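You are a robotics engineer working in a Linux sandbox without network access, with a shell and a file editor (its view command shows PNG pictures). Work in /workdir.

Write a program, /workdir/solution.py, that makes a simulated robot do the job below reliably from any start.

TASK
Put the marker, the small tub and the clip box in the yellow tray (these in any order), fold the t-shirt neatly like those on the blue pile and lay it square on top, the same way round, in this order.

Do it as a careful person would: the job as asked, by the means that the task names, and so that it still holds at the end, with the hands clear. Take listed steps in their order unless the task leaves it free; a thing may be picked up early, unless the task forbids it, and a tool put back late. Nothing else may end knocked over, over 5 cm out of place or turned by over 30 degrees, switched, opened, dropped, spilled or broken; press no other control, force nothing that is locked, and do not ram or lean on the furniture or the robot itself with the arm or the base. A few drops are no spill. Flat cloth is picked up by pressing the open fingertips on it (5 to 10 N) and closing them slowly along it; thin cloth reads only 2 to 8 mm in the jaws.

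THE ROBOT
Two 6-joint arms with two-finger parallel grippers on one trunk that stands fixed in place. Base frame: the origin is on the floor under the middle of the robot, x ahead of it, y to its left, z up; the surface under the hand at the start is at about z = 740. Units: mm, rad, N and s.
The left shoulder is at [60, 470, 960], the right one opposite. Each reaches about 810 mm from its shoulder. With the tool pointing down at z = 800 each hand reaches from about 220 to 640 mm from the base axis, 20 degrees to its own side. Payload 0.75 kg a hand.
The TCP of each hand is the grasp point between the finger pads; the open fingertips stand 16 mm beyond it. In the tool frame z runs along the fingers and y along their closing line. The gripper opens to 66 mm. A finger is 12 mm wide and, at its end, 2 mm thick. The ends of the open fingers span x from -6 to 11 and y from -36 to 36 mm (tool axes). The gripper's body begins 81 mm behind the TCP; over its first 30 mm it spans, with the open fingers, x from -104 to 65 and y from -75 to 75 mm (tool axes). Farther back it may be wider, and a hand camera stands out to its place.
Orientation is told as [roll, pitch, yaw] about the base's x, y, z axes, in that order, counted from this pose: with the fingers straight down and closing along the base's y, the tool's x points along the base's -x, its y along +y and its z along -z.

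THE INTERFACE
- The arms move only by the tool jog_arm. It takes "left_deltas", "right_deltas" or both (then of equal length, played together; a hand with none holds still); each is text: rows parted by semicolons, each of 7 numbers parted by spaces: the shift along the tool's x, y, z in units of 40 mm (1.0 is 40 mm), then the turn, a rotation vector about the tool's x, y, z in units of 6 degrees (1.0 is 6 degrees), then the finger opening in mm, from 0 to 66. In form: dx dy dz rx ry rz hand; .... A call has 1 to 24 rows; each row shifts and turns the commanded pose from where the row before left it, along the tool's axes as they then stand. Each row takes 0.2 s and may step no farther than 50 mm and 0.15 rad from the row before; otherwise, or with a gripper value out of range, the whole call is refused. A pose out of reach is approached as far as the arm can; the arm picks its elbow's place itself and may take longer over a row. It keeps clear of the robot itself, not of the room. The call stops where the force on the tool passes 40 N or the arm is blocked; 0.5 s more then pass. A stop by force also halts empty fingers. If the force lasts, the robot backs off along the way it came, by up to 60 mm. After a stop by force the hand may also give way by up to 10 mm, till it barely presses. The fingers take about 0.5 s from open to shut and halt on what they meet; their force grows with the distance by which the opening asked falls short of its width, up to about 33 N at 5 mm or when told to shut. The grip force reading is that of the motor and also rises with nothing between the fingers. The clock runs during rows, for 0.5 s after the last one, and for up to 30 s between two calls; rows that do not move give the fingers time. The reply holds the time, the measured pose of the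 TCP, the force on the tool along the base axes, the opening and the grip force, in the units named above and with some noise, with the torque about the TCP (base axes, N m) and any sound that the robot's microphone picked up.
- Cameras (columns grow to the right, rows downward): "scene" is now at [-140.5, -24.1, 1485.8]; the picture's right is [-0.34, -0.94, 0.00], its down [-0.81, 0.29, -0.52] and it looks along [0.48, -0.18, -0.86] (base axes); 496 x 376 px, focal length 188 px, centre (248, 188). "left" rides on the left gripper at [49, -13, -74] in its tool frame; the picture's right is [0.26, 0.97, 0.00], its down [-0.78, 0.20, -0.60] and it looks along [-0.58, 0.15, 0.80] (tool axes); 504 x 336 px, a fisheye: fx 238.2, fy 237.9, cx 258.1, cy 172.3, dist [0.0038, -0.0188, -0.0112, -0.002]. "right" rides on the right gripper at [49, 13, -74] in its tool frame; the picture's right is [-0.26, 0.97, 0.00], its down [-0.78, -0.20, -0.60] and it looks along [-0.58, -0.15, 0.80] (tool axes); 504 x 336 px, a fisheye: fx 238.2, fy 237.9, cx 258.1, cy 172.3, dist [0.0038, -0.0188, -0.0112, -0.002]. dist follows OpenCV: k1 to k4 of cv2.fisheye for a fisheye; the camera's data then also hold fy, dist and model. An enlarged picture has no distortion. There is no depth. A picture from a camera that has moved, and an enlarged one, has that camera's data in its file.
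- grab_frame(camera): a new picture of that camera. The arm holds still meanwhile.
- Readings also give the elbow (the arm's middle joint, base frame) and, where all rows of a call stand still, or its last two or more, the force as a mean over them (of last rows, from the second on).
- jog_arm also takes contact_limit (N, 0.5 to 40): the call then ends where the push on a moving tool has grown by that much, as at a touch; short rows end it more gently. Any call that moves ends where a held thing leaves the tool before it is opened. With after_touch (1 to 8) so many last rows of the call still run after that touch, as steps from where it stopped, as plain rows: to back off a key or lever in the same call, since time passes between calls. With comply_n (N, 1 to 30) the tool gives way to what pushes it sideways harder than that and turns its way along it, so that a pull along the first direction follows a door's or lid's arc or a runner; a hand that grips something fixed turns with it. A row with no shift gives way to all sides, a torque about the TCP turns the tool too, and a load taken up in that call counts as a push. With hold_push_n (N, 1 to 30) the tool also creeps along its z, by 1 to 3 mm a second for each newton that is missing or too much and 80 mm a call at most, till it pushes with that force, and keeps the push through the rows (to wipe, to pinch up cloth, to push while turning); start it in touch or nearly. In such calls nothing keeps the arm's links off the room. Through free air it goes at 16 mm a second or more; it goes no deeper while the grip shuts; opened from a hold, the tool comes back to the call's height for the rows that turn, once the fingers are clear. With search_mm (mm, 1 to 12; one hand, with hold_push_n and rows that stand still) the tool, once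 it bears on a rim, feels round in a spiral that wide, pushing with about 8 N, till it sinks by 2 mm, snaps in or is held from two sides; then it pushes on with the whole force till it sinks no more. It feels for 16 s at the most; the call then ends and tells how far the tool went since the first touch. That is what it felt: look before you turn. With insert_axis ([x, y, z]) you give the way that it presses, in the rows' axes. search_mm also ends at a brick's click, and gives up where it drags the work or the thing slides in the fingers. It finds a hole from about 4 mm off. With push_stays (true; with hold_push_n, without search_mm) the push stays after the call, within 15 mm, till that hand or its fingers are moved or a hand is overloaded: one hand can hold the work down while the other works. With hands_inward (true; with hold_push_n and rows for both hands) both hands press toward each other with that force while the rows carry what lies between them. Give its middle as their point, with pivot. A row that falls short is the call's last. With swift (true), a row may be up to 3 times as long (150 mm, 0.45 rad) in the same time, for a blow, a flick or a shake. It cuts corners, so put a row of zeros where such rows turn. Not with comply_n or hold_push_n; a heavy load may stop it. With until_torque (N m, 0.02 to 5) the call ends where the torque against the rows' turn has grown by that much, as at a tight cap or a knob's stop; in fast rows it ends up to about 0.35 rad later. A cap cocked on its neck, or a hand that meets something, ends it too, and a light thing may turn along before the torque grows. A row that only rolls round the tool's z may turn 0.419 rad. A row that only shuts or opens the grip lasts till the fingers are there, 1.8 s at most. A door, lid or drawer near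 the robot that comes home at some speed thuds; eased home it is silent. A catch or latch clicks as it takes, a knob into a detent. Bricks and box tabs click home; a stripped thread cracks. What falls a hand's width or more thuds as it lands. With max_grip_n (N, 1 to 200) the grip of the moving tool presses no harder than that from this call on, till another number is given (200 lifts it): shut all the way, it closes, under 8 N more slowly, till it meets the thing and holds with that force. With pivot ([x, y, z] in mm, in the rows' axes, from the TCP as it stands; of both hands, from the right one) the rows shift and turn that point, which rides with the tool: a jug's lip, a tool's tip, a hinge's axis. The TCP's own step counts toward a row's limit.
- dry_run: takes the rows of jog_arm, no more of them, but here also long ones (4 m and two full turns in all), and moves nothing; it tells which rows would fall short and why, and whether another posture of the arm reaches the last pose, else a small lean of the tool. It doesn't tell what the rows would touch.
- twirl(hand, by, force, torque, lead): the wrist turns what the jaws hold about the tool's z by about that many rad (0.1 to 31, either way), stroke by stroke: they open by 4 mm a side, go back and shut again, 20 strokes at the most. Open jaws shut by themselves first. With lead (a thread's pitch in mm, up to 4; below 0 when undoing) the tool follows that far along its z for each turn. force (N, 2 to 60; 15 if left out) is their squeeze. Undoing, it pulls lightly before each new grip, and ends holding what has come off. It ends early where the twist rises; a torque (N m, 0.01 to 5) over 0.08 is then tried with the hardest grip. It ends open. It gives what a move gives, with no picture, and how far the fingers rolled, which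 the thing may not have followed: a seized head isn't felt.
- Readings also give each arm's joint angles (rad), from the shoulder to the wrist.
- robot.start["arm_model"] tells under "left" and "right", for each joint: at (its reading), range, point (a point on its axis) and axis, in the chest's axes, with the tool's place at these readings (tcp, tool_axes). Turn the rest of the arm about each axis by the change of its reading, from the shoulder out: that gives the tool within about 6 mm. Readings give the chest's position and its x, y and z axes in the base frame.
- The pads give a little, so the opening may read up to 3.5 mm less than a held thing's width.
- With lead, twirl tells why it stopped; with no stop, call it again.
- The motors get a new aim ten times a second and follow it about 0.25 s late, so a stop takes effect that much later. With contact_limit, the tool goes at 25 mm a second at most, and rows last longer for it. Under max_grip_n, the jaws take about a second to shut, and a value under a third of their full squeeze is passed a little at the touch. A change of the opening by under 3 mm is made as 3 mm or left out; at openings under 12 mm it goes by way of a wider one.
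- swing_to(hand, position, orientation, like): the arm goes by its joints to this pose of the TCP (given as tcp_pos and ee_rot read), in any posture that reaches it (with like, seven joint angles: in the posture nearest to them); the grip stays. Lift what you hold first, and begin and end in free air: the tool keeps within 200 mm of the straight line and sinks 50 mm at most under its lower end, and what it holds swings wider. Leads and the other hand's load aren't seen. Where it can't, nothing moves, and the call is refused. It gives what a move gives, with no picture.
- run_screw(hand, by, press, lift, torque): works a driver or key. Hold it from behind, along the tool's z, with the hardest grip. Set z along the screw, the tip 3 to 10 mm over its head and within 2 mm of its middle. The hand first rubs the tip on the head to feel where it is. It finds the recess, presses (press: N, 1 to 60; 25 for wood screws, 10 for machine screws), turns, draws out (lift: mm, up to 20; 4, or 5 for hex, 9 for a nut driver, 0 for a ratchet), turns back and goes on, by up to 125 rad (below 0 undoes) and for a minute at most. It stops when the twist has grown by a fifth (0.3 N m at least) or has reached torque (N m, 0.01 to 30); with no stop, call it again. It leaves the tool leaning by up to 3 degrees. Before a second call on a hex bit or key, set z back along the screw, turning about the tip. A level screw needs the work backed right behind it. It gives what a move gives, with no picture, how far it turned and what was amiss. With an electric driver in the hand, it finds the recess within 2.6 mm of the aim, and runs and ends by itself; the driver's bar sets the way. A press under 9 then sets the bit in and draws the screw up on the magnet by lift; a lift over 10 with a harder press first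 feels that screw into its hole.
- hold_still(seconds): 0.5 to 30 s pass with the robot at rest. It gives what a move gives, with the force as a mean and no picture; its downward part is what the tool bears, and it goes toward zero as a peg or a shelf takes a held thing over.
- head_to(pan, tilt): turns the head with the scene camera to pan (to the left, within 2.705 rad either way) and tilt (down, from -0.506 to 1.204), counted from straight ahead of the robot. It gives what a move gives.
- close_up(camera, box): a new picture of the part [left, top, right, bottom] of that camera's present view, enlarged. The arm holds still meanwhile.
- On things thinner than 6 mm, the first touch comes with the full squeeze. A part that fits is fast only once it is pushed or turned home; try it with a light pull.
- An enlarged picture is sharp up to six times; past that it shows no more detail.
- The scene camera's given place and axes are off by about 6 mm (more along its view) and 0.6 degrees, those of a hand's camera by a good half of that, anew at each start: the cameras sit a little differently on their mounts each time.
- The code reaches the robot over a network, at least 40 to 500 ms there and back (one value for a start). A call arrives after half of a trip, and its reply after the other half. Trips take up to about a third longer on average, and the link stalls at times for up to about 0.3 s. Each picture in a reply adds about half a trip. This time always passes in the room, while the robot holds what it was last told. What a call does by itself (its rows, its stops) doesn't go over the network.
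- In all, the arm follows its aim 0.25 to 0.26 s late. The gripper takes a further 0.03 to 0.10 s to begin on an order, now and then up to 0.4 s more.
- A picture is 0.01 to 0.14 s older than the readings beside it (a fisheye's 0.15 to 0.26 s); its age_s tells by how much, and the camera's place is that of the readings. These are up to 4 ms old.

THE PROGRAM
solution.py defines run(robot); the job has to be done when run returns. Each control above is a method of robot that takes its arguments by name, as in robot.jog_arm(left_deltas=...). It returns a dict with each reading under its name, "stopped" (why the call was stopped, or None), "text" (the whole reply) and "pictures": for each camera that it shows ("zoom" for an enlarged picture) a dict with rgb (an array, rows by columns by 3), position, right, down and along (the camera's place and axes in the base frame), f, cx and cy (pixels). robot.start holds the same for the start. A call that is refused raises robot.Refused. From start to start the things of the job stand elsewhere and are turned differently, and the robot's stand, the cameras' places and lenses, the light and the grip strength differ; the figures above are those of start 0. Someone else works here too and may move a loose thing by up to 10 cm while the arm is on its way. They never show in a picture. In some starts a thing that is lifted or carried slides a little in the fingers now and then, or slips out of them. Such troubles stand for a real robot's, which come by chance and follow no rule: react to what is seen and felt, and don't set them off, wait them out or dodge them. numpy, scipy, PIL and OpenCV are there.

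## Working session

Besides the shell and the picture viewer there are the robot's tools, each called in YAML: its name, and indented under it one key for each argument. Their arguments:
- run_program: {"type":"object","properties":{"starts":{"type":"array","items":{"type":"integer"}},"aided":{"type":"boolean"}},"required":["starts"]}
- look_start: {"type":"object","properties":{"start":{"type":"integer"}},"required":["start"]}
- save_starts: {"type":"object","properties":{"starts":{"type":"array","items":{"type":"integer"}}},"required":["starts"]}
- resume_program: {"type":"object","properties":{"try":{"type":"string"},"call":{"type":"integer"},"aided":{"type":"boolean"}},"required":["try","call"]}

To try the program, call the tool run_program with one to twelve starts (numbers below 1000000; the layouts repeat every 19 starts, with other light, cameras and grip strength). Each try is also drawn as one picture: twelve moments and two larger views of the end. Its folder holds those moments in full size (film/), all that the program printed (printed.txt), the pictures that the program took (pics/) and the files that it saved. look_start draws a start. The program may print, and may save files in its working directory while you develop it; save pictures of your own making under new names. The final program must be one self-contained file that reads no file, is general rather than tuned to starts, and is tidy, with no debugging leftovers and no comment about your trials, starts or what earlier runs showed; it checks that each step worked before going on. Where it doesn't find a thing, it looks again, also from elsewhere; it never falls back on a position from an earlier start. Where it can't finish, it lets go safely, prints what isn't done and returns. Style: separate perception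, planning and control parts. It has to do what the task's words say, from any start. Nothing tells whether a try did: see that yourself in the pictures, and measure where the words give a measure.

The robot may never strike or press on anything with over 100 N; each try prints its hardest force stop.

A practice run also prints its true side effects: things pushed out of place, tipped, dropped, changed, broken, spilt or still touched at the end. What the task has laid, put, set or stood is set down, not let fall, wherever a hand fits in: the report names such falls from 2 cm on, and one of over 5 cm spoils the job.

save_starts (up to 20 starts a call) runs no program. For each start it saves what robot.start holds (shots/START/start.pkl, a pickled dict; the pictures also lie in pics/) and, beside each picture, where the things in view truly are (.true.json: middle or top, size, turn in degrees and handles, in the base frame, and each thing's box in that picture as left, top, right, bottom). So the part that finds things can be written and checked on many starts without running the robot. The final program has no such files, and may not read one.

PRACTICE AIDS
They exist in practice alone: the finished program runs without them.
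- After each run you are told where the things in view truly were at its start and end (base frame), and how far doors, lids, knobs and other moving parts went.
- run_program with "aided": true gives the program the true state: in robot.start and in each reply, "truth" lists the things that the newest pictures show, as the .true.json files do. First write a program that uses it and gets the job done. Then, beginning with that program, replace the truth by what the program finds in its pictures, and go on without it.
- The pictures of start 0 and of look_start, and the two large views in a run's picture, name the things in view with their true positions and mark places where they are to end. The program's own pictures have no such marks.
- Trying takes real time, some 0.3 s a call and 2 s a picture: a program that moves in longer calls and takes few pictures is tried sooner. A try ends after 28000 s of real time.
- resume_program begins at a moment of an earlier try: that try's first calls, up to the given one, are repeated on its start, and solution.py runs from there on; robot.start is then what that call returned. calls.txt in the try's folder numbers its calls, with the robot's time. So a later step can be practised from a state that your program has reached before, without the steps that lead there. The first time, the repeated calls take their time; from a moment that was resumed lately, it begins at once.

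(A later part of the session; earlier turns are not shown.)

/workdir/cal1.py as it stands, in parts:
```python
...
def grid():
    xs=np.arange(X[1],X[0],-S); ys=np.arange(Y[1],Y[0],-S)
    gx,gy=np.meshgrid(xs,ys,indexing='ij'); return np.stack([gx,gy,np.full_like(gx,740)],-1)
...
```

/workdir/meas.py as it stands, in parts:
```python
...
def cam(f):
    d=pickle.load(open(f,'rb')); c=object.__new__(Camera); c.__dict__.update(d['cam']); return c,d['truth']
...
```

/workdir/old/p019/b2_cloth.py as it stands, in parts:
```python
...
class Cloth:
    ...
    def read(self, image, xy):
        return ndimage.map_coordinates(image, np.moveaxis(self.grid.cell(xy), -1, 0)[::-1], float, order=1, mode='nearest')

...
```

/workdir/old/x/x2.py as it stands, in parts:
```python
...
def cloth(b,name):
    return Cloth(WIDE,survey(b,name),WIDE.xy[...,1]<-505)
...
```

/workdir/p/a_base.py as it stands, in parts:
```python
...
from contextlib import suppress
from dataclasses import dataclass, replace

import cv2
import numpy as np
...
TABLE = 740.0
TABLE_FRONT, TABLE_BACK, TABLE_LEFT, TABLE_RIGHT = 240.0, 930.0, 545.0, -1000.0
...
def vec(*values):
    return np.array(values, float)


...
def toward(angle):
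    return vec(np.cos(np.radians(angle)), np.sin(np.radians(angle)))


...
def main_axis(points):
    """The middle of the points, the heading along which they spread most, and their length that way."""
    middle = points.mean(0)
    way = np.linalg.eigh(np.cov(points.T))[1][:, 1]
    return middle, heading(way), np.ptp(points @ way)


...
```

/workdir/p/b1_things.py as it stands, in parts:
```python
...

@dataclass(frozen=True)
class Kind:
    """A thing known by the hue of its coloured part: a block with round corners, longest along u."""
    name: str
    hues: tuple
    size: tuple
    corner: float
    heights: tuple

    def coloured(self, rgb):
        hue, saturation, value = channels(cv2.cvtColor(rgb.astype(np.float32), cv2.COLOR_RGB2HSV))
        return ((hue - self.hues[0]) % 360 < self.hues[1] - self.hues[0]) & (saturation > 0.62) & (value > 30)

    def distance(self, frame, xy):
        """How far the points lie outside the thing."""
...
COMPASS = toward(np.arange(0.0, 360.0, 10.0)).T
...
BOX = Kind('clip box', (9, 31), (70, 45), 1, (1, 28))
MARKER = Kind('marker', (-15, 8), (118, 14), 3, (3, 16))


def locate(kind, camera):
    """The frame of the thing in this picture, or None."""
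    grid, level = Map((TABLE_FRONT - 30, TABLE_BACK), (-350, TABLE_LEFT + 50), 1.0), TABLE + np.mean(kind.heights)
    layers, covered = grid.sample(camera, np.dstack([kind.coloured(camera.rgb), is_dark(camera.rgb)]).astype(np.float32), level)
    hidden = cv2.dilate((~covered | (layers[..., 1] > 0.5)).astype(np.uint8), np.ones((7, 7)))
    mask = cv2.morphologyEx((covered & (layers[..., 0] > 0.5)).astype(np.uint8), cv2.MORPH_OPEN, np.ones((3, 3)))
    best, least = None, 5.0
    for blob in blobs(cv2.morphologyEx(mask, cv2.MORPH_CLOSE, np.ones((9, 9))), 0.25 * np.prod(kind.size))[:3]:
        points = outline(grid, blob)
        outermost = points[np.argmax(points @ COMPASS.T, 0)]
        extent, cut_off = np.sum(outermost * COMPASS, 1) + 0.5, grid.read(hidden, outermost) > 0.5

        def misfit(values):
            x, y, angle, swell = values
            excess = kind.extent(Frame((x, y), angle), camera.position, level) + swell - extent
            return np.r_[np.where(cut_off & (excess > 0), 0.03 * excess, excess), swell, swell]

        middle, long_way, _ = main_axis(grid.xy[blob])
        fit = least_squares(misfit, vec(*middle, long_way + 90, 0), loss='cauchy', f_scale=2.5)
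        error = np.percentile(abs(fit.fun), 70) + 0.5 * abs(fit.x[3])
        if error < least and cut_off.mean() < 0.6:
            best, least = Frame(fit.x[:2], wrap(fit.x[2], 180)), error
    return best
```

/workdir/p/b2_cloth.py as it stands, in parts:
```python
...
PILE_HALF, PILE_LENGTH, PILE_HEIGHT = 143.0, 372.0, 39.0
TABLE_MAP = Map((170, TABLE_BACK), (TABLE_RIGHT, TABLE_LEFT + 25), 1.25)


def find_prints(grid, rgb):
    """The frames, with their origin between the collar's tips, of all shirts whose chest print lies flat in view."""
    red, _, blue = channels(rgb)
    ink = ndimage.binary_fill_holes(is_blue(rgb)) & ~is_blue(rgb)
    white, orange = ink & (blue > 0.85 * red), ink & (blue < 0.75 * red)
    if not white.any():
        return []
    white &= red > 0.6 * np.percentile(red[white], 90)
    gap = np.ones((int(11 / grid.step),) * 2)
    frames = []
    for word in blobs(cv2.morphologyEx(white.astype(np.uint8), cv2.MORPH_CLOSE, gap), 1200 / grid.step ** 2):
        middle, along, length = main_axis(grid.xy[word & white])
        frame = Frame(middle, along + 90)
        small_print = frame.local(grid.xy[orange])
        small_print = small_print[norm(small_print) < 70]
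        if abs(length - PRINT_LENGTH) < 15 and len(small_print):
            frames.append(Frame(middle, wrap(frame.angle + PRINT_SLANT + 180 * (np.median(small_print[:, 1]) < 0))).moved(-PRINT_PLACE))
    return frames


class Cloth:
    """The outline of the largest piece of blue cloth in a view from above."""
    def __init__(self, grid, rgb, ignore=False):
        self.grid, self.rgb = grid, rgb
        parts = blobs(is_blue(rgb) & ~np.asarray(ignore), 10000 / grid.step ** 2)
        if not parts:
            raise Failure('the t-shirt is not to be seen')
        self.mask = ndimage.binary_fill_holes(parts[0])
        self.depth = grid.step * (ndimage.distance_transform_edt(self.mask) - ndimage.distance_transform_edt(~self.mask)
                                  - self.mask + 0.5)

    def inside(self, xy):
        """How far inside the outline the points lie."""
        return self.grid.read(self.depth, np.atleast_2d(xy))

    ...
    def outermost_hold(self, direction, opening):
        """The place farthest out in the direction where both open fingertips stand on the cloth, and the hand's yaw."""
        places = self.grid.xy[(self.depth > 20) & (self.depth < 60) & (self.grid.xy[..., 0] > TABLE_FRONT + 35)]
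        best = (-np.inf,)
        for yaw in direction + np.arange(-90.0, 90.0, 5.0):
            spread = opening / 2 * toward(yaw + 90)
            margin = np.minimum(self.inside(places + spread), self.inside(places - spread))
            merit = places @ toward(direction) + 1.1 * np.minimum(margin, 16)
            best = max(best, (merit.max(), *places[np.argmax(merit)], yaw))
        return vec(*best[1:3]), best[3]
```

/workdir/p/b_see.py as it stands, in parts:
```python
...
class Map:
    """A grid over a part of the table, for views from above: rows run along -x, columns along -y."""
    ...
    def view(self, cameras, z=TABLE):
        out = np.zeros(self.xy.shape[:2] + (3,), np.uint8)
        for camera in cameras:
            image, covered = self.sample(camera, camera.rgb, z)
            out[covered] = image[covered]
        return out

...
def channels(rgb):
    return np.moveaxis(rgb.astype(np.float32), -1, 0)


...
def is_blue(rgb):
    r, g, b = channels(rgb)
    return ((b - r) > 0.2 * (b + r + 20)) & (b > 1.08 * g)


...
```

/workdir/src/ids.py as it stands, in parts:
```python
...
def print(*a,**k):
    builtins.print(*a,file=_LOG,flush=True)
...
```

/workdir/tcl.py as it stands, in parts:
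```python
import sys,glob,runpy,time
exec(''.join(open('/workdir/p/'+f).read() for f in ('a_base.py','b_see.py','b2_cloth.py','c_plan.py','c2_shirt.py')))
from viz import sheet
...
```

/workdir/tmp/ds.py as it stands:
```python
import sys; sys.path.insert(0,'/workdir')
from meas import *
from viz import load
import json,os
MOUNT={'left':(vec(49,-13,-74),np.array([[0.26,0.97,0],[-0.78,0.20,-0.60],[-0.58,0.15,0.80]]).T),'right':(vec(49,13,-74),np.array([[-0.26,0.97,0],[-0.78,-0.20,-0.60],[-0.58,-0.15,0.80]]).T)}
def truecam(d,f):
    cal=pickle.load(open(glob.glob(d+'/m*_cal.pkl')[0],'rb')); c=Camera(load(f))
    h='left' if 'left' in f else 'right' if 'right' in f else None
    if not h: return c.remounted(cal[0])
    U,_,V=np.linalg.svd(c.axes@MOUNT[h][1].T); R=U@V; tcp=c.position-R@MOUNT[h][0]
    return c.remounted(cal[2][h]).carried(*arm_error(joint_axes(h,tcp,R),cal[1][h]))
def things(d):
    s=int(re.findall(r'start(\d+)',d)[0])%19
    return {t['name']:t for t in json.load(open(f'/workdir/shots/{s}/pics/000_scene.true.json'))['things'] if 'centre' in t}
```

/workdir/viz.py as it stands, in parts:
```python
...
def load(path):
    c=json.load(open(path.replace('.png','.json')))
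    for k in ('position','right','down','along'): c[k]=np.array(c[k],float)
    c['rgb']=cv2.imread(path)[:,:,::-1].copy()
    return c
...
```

View /workdir/tmp/a.png

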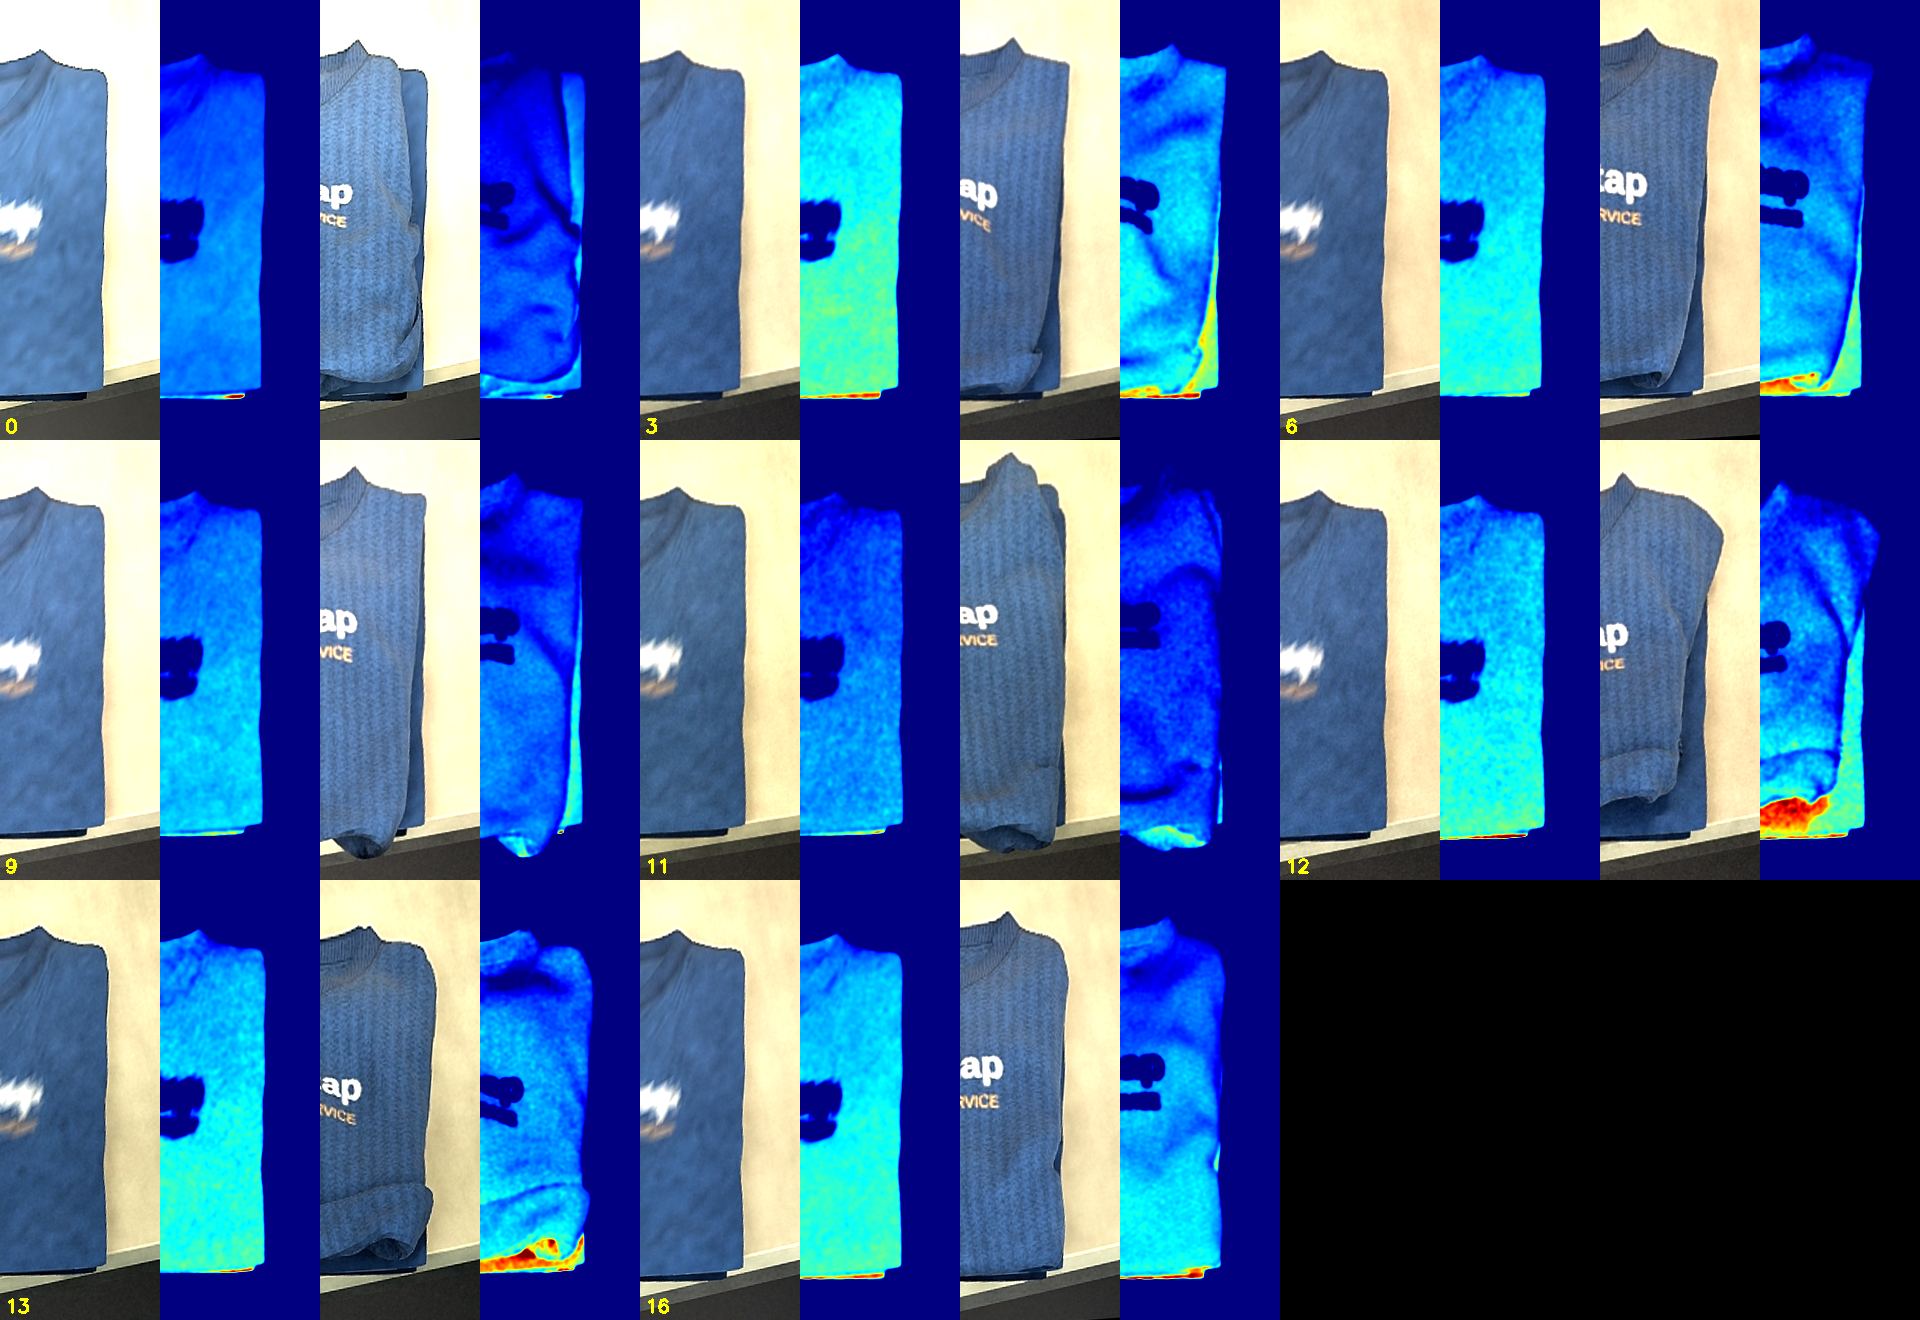

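View /workdir/tmp/b.png

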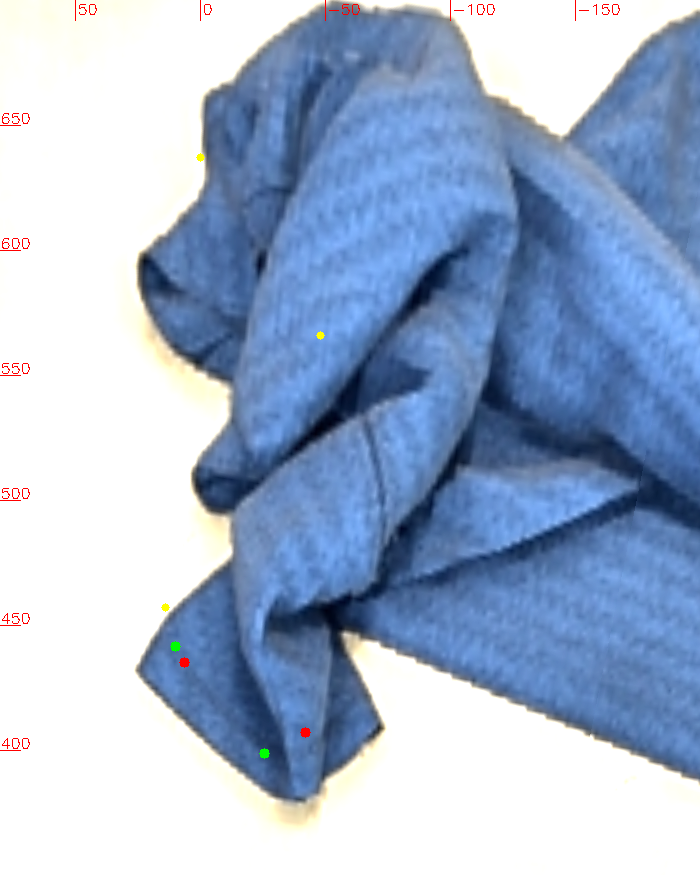

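```bash
cd /workdir; for s in 0 2 3 4 6 7 9 10 11 12 13 16; do echo -n "$s: "; grep -m1 -B1 -A1 '^=> pinch' runs/020_start$s/log.txt | grep -o -E 'L\[[^]]*\]|R\[[^]]*\]| w[0-9.]+|left:\(\[[^)]*\)' | tr '\n' ' '; echo; done; echo; for s in 0 2 3 4 6 7 9 10 11 12 13 16; do echo -n "$s: "; grep -m1 -E 'L\[ *4[0-9][0-9]\. +1[0-9][0-9]\. +1[34][0-9][0-9]\.\]' runs/019_start$s/log.txt | cut -c1-220; done
```

```text
0: L[413. -14. 762.]  w5.3 R[ 320. -406.  788.]  w3.4 left:([420.  -18.8], -30.0) L[ 491.  156. 1386.]  w5.1 R[ 492. -324. 1400.]  w3.2 
2: L[417. -16. 761.]  w5.6 R[ 316. -403.  784.]  w2.8 left:([420. -15.], -50.0) L[ 490.  154. 1390.]  w5.6 R[ 492. -326. 1395.]  w2.8 
3: L[415. -13. 759.]  w4.9 R[ 321. -400.  786.]  w3.7 left:([422.5 -16.2], -35.0) L[ 488.  155. 1385.]  w4.9 R[ 490. -325. 1399.]  w3.9 
4: L[419. -20. 769.]  w5.5 R[ 321. -405.  785.]  w3.8 left:([422.5 -18.8], -35.0) L[ 490.  155. 1394.]  w5.7 R[ 497. -324. 1401.]  w4.0 
6: L[419. -20. 766.]  w7.4 R[ 321. -403.  784.]  w3.8 left:([421.2 -18.8], -35.0) L[ 493.  162. 1394.]  w7.0 R[ 492. -333. 1403.]  w4.2 
7: L[416. -17. 762.]  w6.3 R[ 323. -405.  787.]  w4.2 left:([420.  -17.5], -30.0) L[ 487.  156. 1391.]  w6.3 R[ 488. -325. 1403.]  w3.5 
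9: L[415. -18. 770.]  w3.9 R[ 323. -406.  787.]  w3.4 left:([421.2 -18.8], -30.0) L[ 490.  150. 1388.]  w4.2 R[ 492. -319. 1397.]  w3.4 
10: L[416. -18. 767.]  w7.4 R[ 319. -404.  786.]  w4.1 left:([420.  -17.5], -35.0) L[ 492.  176. 1406.]  w0.0 R[ 497. -342. 1407.]  w4.1 
11: L[419. -20. 766.]  w5.7 R[ 324. -403.  782.]  w3.3 left:([422.5 -18.8], -40.0) L[ 488.  156. 1388.]  w5.7 R[ 494. -322. 1396.]  w3.3 
12: L[416. -17. 767.]  w4.6 R[ 326. -403.  786.]  w3.7 left:([420.  -18.8], -50.0) L[ 489.  169. 1394.]  w3.7 R[ 489. -340. 1406.]  w3.7 
13: L[414. -12. 764.]  w6.7 R[ 322. -409.  785.]  w4.1 left:([422.5 -18.8], -40.0) L[ 489.  162. 1389.]  w6.3 R[ 493. -329. 1398.]  w4.5 
16: L[413. -12. 765.]  w4.9 R[ 319. -403.  786.]  w3.2 left:([420. -15.], -40.0) L[ 489.  155. 1392.]  w5.1 R[ 498. -323. 1401.]  w3.2 

0:   #100 t=133.4 r=407 n=10 {'swift': True} L[ 495.  169. 1393.] e[ 15. -18. -27.] a[ 3.  5. -0.] F[ 1. -2. -3.] w4.2 R[ 494. -341. 1404.] e[ 14.   6. -16.] a[0. 2. 1.] F[3. 3. 2.] w3.2 
2:   #107 t=137.0 r=400 n=10 {'swift': True} L[ 488.  170. 1399.] e[  8. -18. -21.] a[ 2.  3. -2.] F[ 4. -6.  4.] w3.9 R[ 496. -343. 1402.] e[ 16.   5. -18.] a[-1.  2.  1.] F[ 0.  2. -4.] w3.4 
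3:   #95 t=118.0 r=329 n=10 {'swift': True} L[ 493.  169. 1394.] e[ 13. -19. -26.] a[ 1.  3. -2.] F[-1. -5. -3.] w4.4 R[ 494. -337. 1400.] e[ 14.  11. -20.] a[-0.  4.  1.] F[ 0.  3. -4.] w3.2 
4:   #98 t=136.8 r=367 n=10 {'swift': True} L[ 492.  169. 1399.] e[ 12. -19. -21.] a[ 2.  4. -1.] F[ 2. -6. -0.] w4.2 R[ 492. -337. 1400.] e[ 12.  10. -20.] a[-0.  2.  0.] F[-1.  3. -5.] w3.4 
6:   #101 t=120.2 r=400 n=10 {'swift': True} L[ 490.  161. 1392.] e[ 10. -26. -28.] a[ 0.  2. -3.] F[ 0. -9. -4.] w4.8 R[ 492. -332. 1403.] e[ 12.  16. -17.] a[0. 3. 2.] F[ 0.  7. -4.] w3.5 
7:   #97 t=121.5 r=443 n=10 {'swift': True} L[ 491.  171. 1398.] e[ 11. -16. -22.] a[ 2.  3. -1.] F[ 2. -5. -1.] w4.5 R[ 495. -340. 1400.] e[ 15.   8. -20.] a[-1.  4.  1.] F[ 1.  3. -1.] w4.2 
9:   #100 t=135.1 r=461 n=10 {'swift': True} L[ 490.  169. 1393.] e[ 10. -18. -27.] a[ 1.  2. -2.] F[ 3. -7.  2.] w3.9 R[ 492. -339. 1404.] e[ 12.   9. -16.] a[-1.  3.  1.] F[-1.  3. -3.] w3.1 
10:   #99 t=150.8 r=484 n=10 {'swift': True} L[ 486.  173. 1393.] e[  6. -14. -27.] a[ 2.  3. -2.] F[ 5. -9.  8.] w4.1 R[ 495. -342. 1407.] e[ 15.   5. -13.] a[0. 2. 1.] F[ 0.  4. -3.] w3.7 
11:   #98 t=156.4 r=475 n=10 {'swift': True} L[ 491.  169. 1393.] e[ 11. -18. -27.] a[ 3.  5. -1.] F[ 1. -4. -3.] w4.2 R[ 495. -336. 1399.] e[ 15.  12. -21.] a[-1.  4.  1.] F[3. 4. 2.] w3.9 
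12:   #98 t=159.8 r=390 n=10 {'swift': True} L[ 489.  173. 1399.] e[  9. -15. -21.] a[ 1.  3. -1.] F[ 4. -6.  3.] w3.9 R[ 491. -339. 1403.] e[ 11.   8. -17.] a[0. 2. 1.] F[ 0.  3. -2.] w3.5 
13:   #96 t=128.6 r=360 n=10 {'swift': True} L[ 490.  167. 1397.] e[ 10. -20. -23.] a[ 3.  4. -2.] F[ 0. -4. -4.] w4.8 R[ 494. -338. 1404.] e[ 14.  10. -16.] a[0. 1. 1.] F[ 0.  4. -1.] w3.6 
16:   #97 t=138.3 r=435 n=10 {'swift': True} L[ 486.  156. 1386.] e[  6. -32. -34.] a[ 3.  5. -3.] F[  1. -12.  -2.] w4.4 R[ 491. -326. 1399.] e[ 11.  22. -21.] a[0. 3. 3.] F[ 2. 10. -1.] w3.4 
```

```bash
cd /workdir; cat > tmp/t_hold.py <<'E'
import sys; sys.path.insert(0,'.')
from meas import *
def ascam(l):
    c=object.__new__(Camera); c.__dict__.update(l['cam']); return c
def hold(self,direction,opening,M):
    places = self.grid.xy[(self.depth > M-2) & (self.depth < 60) & (self.grid.xy[..., 0] > TABLE_FRONT + 35)]
    best = (-np.inf,)
    for yaw in direction + np.arange(-90.0, 90.0, 5.0):
        spread = opening / 2 * toward(yaw + 90)
        margin = np.minimum(self.inside(places + spread), self.inside(places - spread))
        merit = places @ toward(direction) + 2 * np.minimum(margin, M)
        best = max(best, (merit.max(), *places[np.argmax(merit)], yaw))
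    return vec(*best[1:3]), best[3]
for d in sorted(glob.glob('runs/020*')):
    L=pickle.load(open(d+'/m03_see.pkl','rb'))
    rgb=TABLE_MAP.view([ascam(l) for l in L],744)
    c=Cloth(TABLE_MAP,rgb,TABLE_MAP.xy[...,1]<-520)
    out=[]
    for dr,M in ((132,11),(138,11),(185,16),(190,13)):
        xy,yaw=hold(c,dr,56,M); out.append((xy.round().tolist(),yaw-180))
    print(d[-7:],out)
E
python3 tmp/t_hold.py; python3 ms.py 019 B1 4 tmp/a.png; ls runs/019_start0
```

```text
_start0 [([416.0, -5.0], np.float64(-43.0)), ([415.0, -19.0], np.float64(-32.0)), ([326.0, -402.0], np.float64(-20.0)), ([321.0, -404.0], np.float64(-20.0))]
start10 [([416.0, -9.0], np.float64(-43.0)), ([415.0, -10.0], np.float64(-42.0)), ([325.0, -400.0], np.float64(-20.0)), ([320.0, -402.0], np.float64(-25.0))]
start11 [([418.0, -14.0], np.float64(-38.0)), ([419.0, -12.0], np.float64(-42.0)), ([330.0, -401.0], np.float64(-20.0)), ([326.0, -402.0], np.float64(-20.0))]
start12 [([415.0, -12.0], np.float64(-43.0)), ([414.0, -12.0], np.float64(-42.0)), ([326.0, -402.0], np.float64(-20.0)), ([322.0, -404.0], np.float64(-20.0))]
start13 [([419.0, -11.0], np.float64(-43.0)), ([418.0, -11.0], np.float64(-42.0)), ([328.0, -404.0], np.float64(-20.0)), ([322.0, -406.0], np.float64(-20.0))]
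start16 [([415.0, -9.0], np.float64(-43.0)), ([415.0, -8.0], np.float64(-42.0)), ([326.0, -400.0], np.float64(-20.0)), ([321.0, -401.0], np.float64(-20.0))]
_start2 [([415.0, -8.0], np.float64(-43.0)), ([412.0, -10.0], np.float64(-42.0)), ([322.0, -400.0], np.float64(-25.0)), ([319.0, -402.0], np.float64(-20.0))]
_start3 [([418.0, -9.0], np.float64(-43.0)), ([418.0, -10.0], np.float64(-42.0)), ([328.0, -396.0], np.float64(-25.0)), ([324.0, -399.0], np.float64(-20.0))]
_start4 [([418.0, -11.0], np.float64(-43.0)), ([416.0, -12.0], np.float64(-42.0)), ([328.0, -401.0], np.float64(-20.0)), ([324.0, -402.0], np.float64(-20.0))]
_start6 [([418.0, -11.0], np.float64(-43.0)), ([416.0, -11.0], np.float64(-42.0)), ([326.0, -400.0], np.float64(-20.0)), ([321.0, -402.0], np.float64(-25.0))]
_start7 [([416.0, -9.0], np.float64(-43.0)), ([415.0, -10.0], np.float64(-42.0)), ([326.0, -401.0], np.float64(-20.0)), ([322.0, -402.0], np.float64(-20.0))]
_start9 [([420.0, -12.0], np.float64(-33.0)), ([420.0, -12.0], np.float64(-37.0)), ([330.0, -401.0], np.float64(-20.0)), ([326.0, -402.0], np.float64(-20.0))]
calls.txt
film
film.png
log.txt
m01_cal.pkl
m02_zoom_pile.pkl
m03_top_B1.png
m04_mid_half.png
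m05_zoom_half.pkl
m06_mid_cross.png
m07_zoom_cross.pkl
m08_zoom_pile.pkl
m09_zoom_pile.pkl
m10_mid_both.png
m11_zoom_both.pkl
m12_hang.png
m13_rev.png
m14_mid_laid.png
m15_zoom_laid.pkl
m16_mid_final.png
m17_zoom_final.pkl
pics
printed.txt
solution.py
```

View /workdir/tmp/a.png

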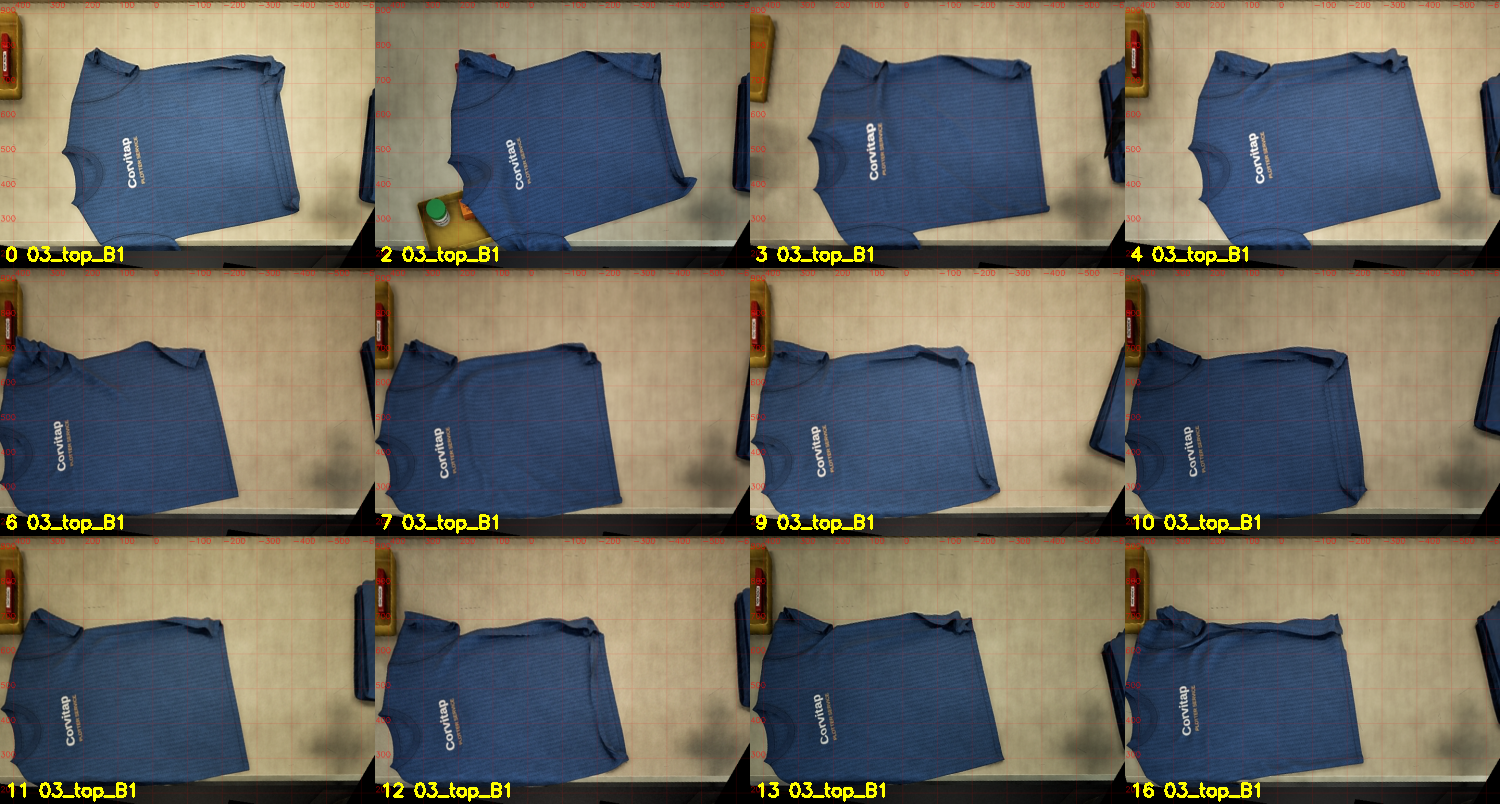

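```bash
cd /workdir; python3 ms.py 019 hang,rev,mid_laid 6 tmp/a.png 7,9,10,11,12,13; grep -n 'def lay\|def side' -A32 old/p019/x6.py | tail -50
```

```text
(no output)
```

View /workdir/tmp/a.png

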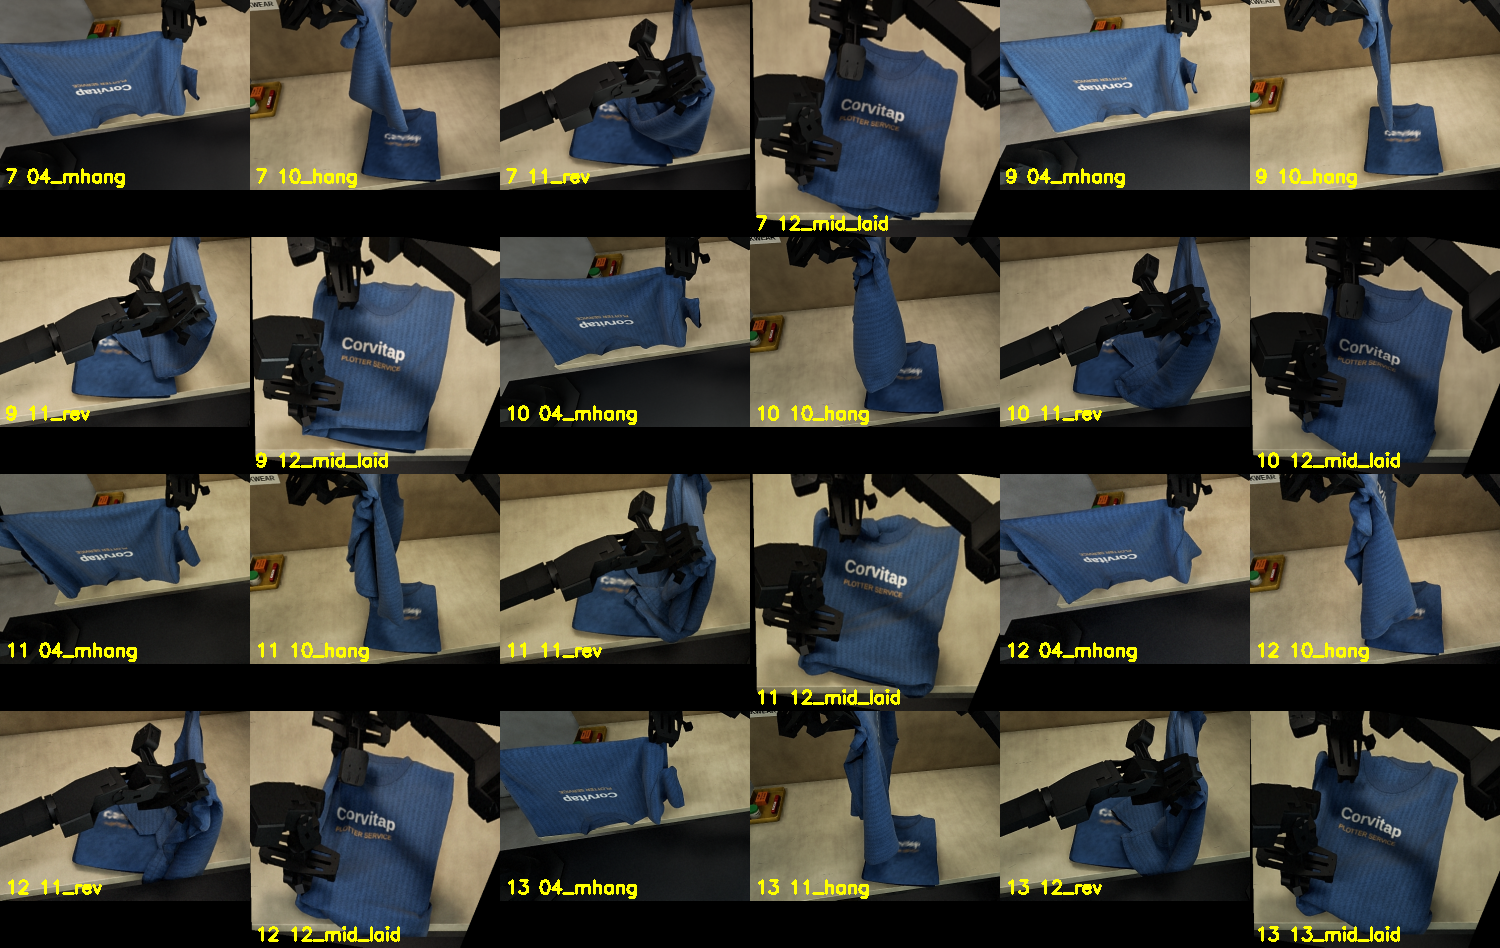

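```bash
cd /workdir; cp -r p old/p020; python3 - <<'E'
import re
def sub(f,a,b):
    s=open('p/'+f).read(); assert s.count(a)==1,(f,a,s.count(a)); open('p/'+f,'w').write(s.replace(a,b))
# --- things: kinds by a colour test
sub('b1_things.py','''@dataclass(frozen=True)
class Kind:
    """A thing known by the hue of its coloured part: a block with round corners, longest along u."""
    name: str
    hues: tuple
    size: tuple
    corner: float
    heights: tuple

    def coloured(self, rgb):
        hue, saturation, value = channels(cv2.cvtColor(rgb.astype(np.float32), cv2.COLOR_RGB2HSV))
        return ((hue - self.hues[0]) % 360 < self.hues[1] - self.hues[0]) & (saturation > 0.62) & (value > 30)

''','''def hue_between(low, high):
    def test(rgb):
        hue, saturation, value = channels(cv2.cvtColor(rgb.astype(np.float32), cv2.COLOR_RGB2HSV))
        return ((hue - low) % 360 < high - low) & (saturation > 0.62) & (value > 30)
    return test


@dataclass(frozen=True)
class Kind:
    """A thing known by its coloured part: a block with round corners, longest along u."""
    name: str
    coloured: Callable
    size: tuple
    corner: float
    heights: tuple
    slack: float = 5.0

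''')
s=open('p/b1_things.py').read()
s=re.sub(r"Kind\('([a-z ]+)', \((-?\d+), (\d+)\)",r"Kind('\1', hue_between(\2, \3)",s)
s=s.replace("(118, 14), 3, (3, 16))\n","(118, 14), 3, (3, 16))\nCOVERED_PILE = Kind('pile', is_blue, (350, 286), 20, (2, 52), 22)\nTABLE_MAP = Map((170, TABLE_BACK), (TABLE_RIGHT, TABLE_LEFT + 50), 1.25)\n")
s=s.replace("grid, level = Map((TABLE_FRONT - 30, TABLE_BACK), (-350, TABLE_LEFT + 50), 1.0), TABLE + np.mean(kind.heights)","grid, level = TABLE_MAP, TABLE + np.mean(kind.heights)")
s=s.replace("best, least = None, 5.0","best, least = None, kind.slack")
s=s.replace("np.ones((9, 9))), 0.25 * np.prod(kind.size))","np.ones((7, 7))), 0.25 * np.prod(kind.size) / grid.step ** 2)")
s=s.replace("astype(np.uint8), np.ones((7, 7)))\n    mask","astype(np.uint8), np.ones((5, 5)))\n    mask")
s=s.replace("np.sum(outermost * COMPASS, 1) + 0.5,","np.sum(outermost * COMPASS, 1) + grid.step / 2,")
s=s.replace("f_scale=2.5)","f_scale=kind.slack / 2)")
open('p/b1_things.py','w').write(s)
sub('a_base.py',"from dataclasses import dataclass, replace\n","from dataclasses import dataclass, replace\nfrom typing import Callable\n")
sub('b2_cloth.py',"TABLE_MAP = Map((170, TABLE_BACK), (TABLE_RIGHT, TABLE_LEFT + 25), 1.25)\n","")
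sub('b2_cloth.py','''    ink = ndimage.binary_fill_holes(is_blue(rgb)) & ~is_blue(rgb)
    white, orange = ink & (blue > 0.85 * red), ink & (blue < 0.75 * red)
    if not white.any():
        return []
    white &= red > 0.6 * np.percentile(red[white], 90)
''','''    cloth = is_blue(rgb)
    if not cloth.any():
        return []
    ink = ndimage.binary_fill_holes(cloth) & ~cloth & (red > 1.3 * np.median(red[cloth]))
    white, orange = ink & (blue > 0.85 * red), ink & (blue < 0.75 * red)
''')
sub('b2_cloth.py',"main_axis(grid.xy[word & white])","main_axis(grid.xy[word & white & (red > 0.6 * np.percentile(red[word & white], 90))])")
sub('b2_cloth.py',"self.grid, self.rgb = grid, rgb","self.grid = grid")
sub('b2_cloth.py',"(self.depth > 20) & (self.depth < 60)","(self.depth > 9) & (self.depth < 60)")
sub('b2_cloth.py',"1.1 * np.minimum(margin, 16)","2 * np.minimum(margin, 11)")
E
cat p/b1_things.py | sed -n 28,70p; cat tmp/t_pile.py; ls tmp/*.py
```

```text
        """How far the thing, seen from eye against the level, extends in each of the compass directions."""
        own = abs(COMPASS @ frame.axes.T) @ (vec(*self.size) / 2 - self.corner) + self.corner
        scales = (eye[2] - level) / (eye[2] - TABLE - vec(*self.heights))
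        return COMPASS @ eye[:2] + np.outer(scales, COMPASS @ (frame.origin - eye[:2]) + own).max(0)


COMPASS = toward(np.arange(0.0, 360.0, 10.0)).T
TRAY = Kind('tray', hue_between(33, 58), (220, 150), 10, (2, 30))
TUB = Kind('small tub', hue_between(100, 165), (50, 50), 25, (36, 47))
BOX = Kind('clip box', hue_between(9, 31), (70, 45), 1, (1, 28))
MARKER = Kind('marker', hue_between(-15, 8), (118, 14), 3, (3, 16))
COVERED_PILE = Kind('pile', is_blue, (350, 286), 20, (2, 52), 22)
TABLE_MAP = Map((170, TABLE_BACK), (TABLE_RIGHT, TABLE_LEFT + 50), 1.25)


def locate(kind, camera):
    """The frame of the thing in this picture, or None."""
    grid, level = TABLE_MAP, TABLE + np.mean(kind.heights)
    layers, covered = grid.sample(camera, np.dstack([kind.coloured(camera.rgb), is_dark(camera.rgb)]).astype(np.float32), level)
    hidden = cv2.dilate((~covered | (layers[..., 1] > 0.5)).astype(np.uint8), np.ones((5, 5)))
    mask = cv2.morphologyEx((covered & (layers[..., 0] > 0.5)).astype(np.uint8), cv2.MORPH_OPEN, np.ones((3, 3)))
    best, least = None, kind.slack
    for blob in blobs(cv2.morphologyEx(mask, cv2.MORPH_CLOSE, np.ones((7, 7))), 0.25 * np.prod(kind.size) / grid.step ** 2)[:3]:
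        points = outline(grid, blob)
        outermost = points[np.argmax(points @ COMPASS.T, 0)]
        extent, cut_off = np.sum(outermost * COMPASS, 1) + grid.step / 2, grid.read(hidden, outermost) > 0.5

        def misfit(values):
            x, y, angle, swell = values
            excess = kind.extent(Frame((x, y), angle), camera.position, level) + swell - extent
            return np.r_[np.where(cut_off & (excess > 0), 0.03 * excess, excess), swell, swell]

        middle, long_way, _ = main_axis(grid.xy[blob])
        fit = least_squares(misfit, vec(*middle, long_way + 90, 0), loss='cauchy', f_scale=kind.slack / 2)
        error = np.percentile(abs(fit.fun), 70) + 0.5 * abs(fit.x[3])
        if error < least and cut_off.mean() < 0.6:
            best, least = Frame(fit.x[:2], wrap(fit.x[2], 180)), error
    return best
import sys; sys.path.insert(0,'.')
from meas import *
ims=[];lab=[]
for s in (2,7,0,3,4,9,11):
    d=f'runs/020_start{s}'
    L=open(d+'/log.txt').read().split('\n')
    i=[k for k,l in enumerate(L) if l.startswith('!! Pile find')][0]
    t=float(re.findall(r' t ([0-9.]+)',[l for l in L[i:] if 'call' in l][0])[0])
    Z=zooms(d); k=[j for j,z in enumerate(Z) if z[0]>=t][0]
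    C=[z[1]() for z in Z[k-1:k+4]]
    for cs in (C[:1],C[1:]):
        rgb=TABLE_MAP.view(cs,TABLE+(34 if s in(2,7,4) else 59))
        print(s,'  ',[(f.origin.round(),round(f.angle)) for f in find_prints(TABLE_MAP,rgb)])
        ims.append(cv2.resize(rgb[100:560,440:1200,::-1],None,fx=.5,fy=.5,interpolation=cv2.INTER_AREA)); lab.append(str(s))
cv2.imwrite('tmp/a.png',sheet(ims,4,lab))
tmp/chroma.py
tmp/cross.py
tmp/ds.py
tmp/fin.py
tmp/heap.py
tmp/lay.py
tmp/m14.py
tmp/m19.py
tmp/m19b.py
tmp/pile.py
tmp/t2.py
tmp/t3.py
tmp/t_hold.py
tmp/t_loc.py
tmp/t_pile.py
```

```bash
cd /workdir; python3 - <<'E'
def sub(f,a,b):
    s=open('p/'+f).read(); assert s.count(a)==1,(f,a,s.count(a)); open('p/'+f,'w').write(s.replace(a,b))
sub('b1_things.py',"is_blue, (350, 286), 20","is_blue, (286, 350), 20")
sub('b1_things.py',"with round corners, longest along u.","with round corners and its size along u and v.")
sub('b1_things.py',"""        fit = least_squares(misfit, vec(*middle, long_way + 90, 0), loss='cauchy', f_scale=kind.slack / 2)
""","""        fit = min((least_squares(misfit, vec(*middle, long_way + turn, 0), loss='cauchy', f_scale=kind.slack / 2) for turn in (0, 90)),
                  key=lambda result: result.cost)
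""")
E
cat > tmp/t_cov.py <<'E'
import sys,time; sys.path.insert(0,'.')
from meas import *
run=sys.argv[1]
for d in sorted(glob.glob(f'runs/{run}*')):
    f=glob.glob(d+'/m*_final.pkl')
    if not f: continue
    for x in [f[-1]]+[x for x in sorted(glob.glob(d+'/m*_pile.pkl')) if x>f[-1]]:
        c,T=cam(x); P=sorted([t for t in T if t['name'].startswith('folded')],key=lambda t:-t['centre'][2])
        t0=time.time(); fr=locate(COVERED_PILE,c); dt=time.time()-t0
        w=[t for t in T if t['name']=='work t-shirt']
        print(d[-7:],x[-13:],fr and (fr.origin.round(),round(fr.angle,1)),[(p['centre'][:2],p['yaw']+90) for p in P],[t['centre'] for t in w],round(dt,2))
E
python3 tmp/t_cov.py 020; python3 tmp/t_pile.py; cat tmp/t_loc.py | head -40; ls runs/020_start6/pics | head
```

```text
_start0 m13_final.pkl None [([418.0, -152.0], -13.0), ([433.0, -148.0], -16.0)] [[389.0, -146.0, 797.0]] 0.14
_start0 /m14_pile.pkl None [([418.0, -152.0], -13.0), ([433.0, -148.0], -16.0)] [[389.0, -146.0, 797.0]] 0.1
_start0 /m15_pile.pkl None [([425.0, -271.0], 13.0), ([438.0, -260.0], 11.0)] [[396.0, -279.0, 797.0]] 0.09
start11 m13_final.pkl None [([426.0, -149.0], -9.0), ([443.0, -150.0], -11.0)] [[399.0, -140.0, 794.0]] 0.09
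start11 /m14_pile.pkl None [([426.0, -149.0], -9.0), ([443.0, -150.0], -11.0)] [[399.0, -140.0, 794.0]] 0.09
start12 m13_final.pkl (array([ 410., -147.]), np.float64(-8.9)) [([429.0, -156.0], -11.0), ([445.0, -156.0], -13.0)] [[417.0, -133.0, 793.0]] 0.09
start12 /m14_pile.pkl (array([ 413., -155.]), np.float64(-13.7)) [([429.0, -156.0], -11.0), ([445.0, -156.0], -13.0)] [[417.0, -133.0, 793.0]] 0.1
start12 /m15_pile.pkl None [([439.0, -255.0], 22.0), ([450.0, -254.0], 20.0)] [[417.0, -242.0, 792.0]] 0.1
start12 /m16_pile.pkl None [] [[493.0, -417.0, 792.0]] 0.09
start12 /m17_pile.pkl None [] [[539.0, -568.0, 792.0]] 0.09
start12 /m18_pile.pkl None [] [[587.0, -725.0, 792.0]] 0.09
start13 m14_final.pkl None [([423.0, -146.0], -12.0), ([441.0, -151.0], -14.0)] [[393.0, -136.0, 795.0]] 0.09
start13 /m15_pile.pkl None [([423.0, -146.0], -12.0), ([441.0, -151.0], -14.0)] [[393.0, -136.0, 795.0]] 0.09
start13 /m16_pile.pkl None [([438.0, -259.0], 10.0), ([456.0, -251.0], 8.0)] [[406.0, -261.0, 795.0]] 0.1
start13 /m17_pile.pkl None [] [[458.0, -565.0, 795.0]] 0.1
start13 /m18_pile.pkl None [] [[485.0, -733.0, 795.0]] 0.09
start16 m14_final.pkl (array([ 400., -143.]), np.float64(-13.8)) [([425.0, -150.0], -13.0), ([440.0, -147.0], -15.0)] [[400.0, -146.0, 793.0]] 0.09
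start16 /m15_pile.pkl (array([ 400., -144.]), np.float64(-14.2)) [([425.0, -150.0], -13.0), ([440.0, -147.0], -15.0)] [[400.0, -146.0, 793.0]] 0.09
start16 /m16_pile.pkl None [([435.0, -267.0], 20.0), ([446.0, -262.0], 17.0)] [[411.0, -277.0, 793.0]] 0.09
start16 /m17_pile.pkl None [] [[516.0, -583.0, 793.0]] 0.09
start16 /m18_pile.pkl None [] [[564.0, -745.0, 793.0]] 0.09
_start3 m13_final.pkl (array([ 416., -147.]), np.float64(-15.4)) [([424.0, -160.0], -12.0), ([439.0, -157.0], -15.0)] [[390.0, -150.0, 796.0]] 0.1
_start3 /m14_pile.pkl (array([ 419., -152.]), np.float64(-13.4)) [([424.0, -160.0], -12.0), ([439.0, -157.0], -15.0)] [[390.0, -150.0, 796.0]] 0.1
_start3 /m15_pile.pkl (array([ 420., -263.]), np.float64(19.0)) [([434.0, -264.0], 20.0), ([445.0, -260.0], 18.0)] [[400.0, -274.0, 796.0]] 0.13
_start6 m14_final.pkl (array([ 403., -143.]), np.float64(-13.6)) [([423.0, -145.0], -12.0), ([440.0, -149.0], -14.0)] [[403.0, -138.0, 794.0]] 0.09
_start6 /m15_pile.pkl (array([ 403., -143.]), np.float64(-13.4)) [([423.0, -145.0], -12.0), ([440.0, -149.0], -14.0)] [[403.0, -138.0, 794.0]] 0.09
_start6 /m16_pile.pkl None [([431.0, -261.0], 21.0), ([446.0, -262.0], 19.0)] [[411.0, -266.0, 794.0]] 0.09
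_start6 /m17_pile.pkl None [] [[532.0, -590.0, 793.0]] 0.09
_start6 /m18_pile.pkl None [] [[579.0, -753.0, 793.0]] 0.08
_start9 m13_final.pkl (array([ 405., -148.]), np.float64(-10.8)) [([425.0, -153.0], -10.0), ([441.0, -153.0], -12.0)] [[394.0, -143.0, 793.0]] 0.09
_start9 /m14_pile.pkl (array([ 404., -147.]), np.float64(-10.9)) [([425.0, -153.0], -10.0), ([441.0, -153.0], -12.0)] [[394.0, -143.0, 793.0]] 0.09
2    [(array([221., 210.]), -177)]
2    [(array([ 732., -740.]), -1), (array([220., 212.]), -177)]
7    [(array([175., 134.]), -166)]
7    [(array([ 719., -782.]), -7), (array([175., 133.]), -166)]
0    []
0    []
3    []
3    []
4    []
4    []
9    [(array([ 246., -341.]), -160)]
9    [(array([ 245., -338.]), -161)]
11    [(array([ 639., -193.]), 20)]
11    [(array([ 639., -193.]), 20)]
import sys; sys.path.insert(0,'/workdir/tmp')
from ds import *
import time
K={'yellow tray':TRAY,'small tub':TUB,'clip box':BOX,'marker':MARKER}
E={}
import meas
ls=meas.g['least_squares']; last=[]
def spy(*a,**k):
    r=ls(*a,**k); last.append(r); return r
meas.g['least_squares']=spy
for d in sorted(glob.glob('runs/019_*')+glob.glob('runs/014_*')):
    T=things(d); c=truecam(d,d+'/pics/006_zoom.png')
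    L=sorted(glob.glob(d+'/pics/*_left.png'))[8:]
    out=[]
    for n,k in K.items():
        t=T[n]; fr=Frame(t['centre'][:2],t['yaw']+90)
        views=[('s',c)]
        for f in L[:5] if n!='marker' else L[-1:] if '019' in d else []:
            h=truecam(d,f)
            if norm(h.position[:2]-fr.origin)<(65 if n!='marker' else 200) and h.position[2]<930: views.append(('h',h)); break
        for tag,v in views:
            t0=time.time(); last.clear(); f=locate(k,v)
            e=(np.r_[f.origin-fr.origin,wrap(f.angle-fr.angle,180),last[0].x[3],np.percentile(abs(last[0].fun),70)] if f else np.full(5,np.nan))
            E.setdefault((n,tag),[]).append(e)
            if not f or norm(e[:2])>6: print(d,n,tag,e.round(1))
np.set_printoptions(precision=1,suppress=True)
for k,v in E.items(): print(k,len(v),np.nanmedian(v,0),np.nanstd(v,0),np.nanmax(np.abs(v),0)[3:])
print(time.time()-t0)
000_left.json
000_left.png
000_right.json
000_right.png
000_scene.json
000_scene.png
005_scene.json
005_scene.png
006_zoom.json
006_zoom.png
```

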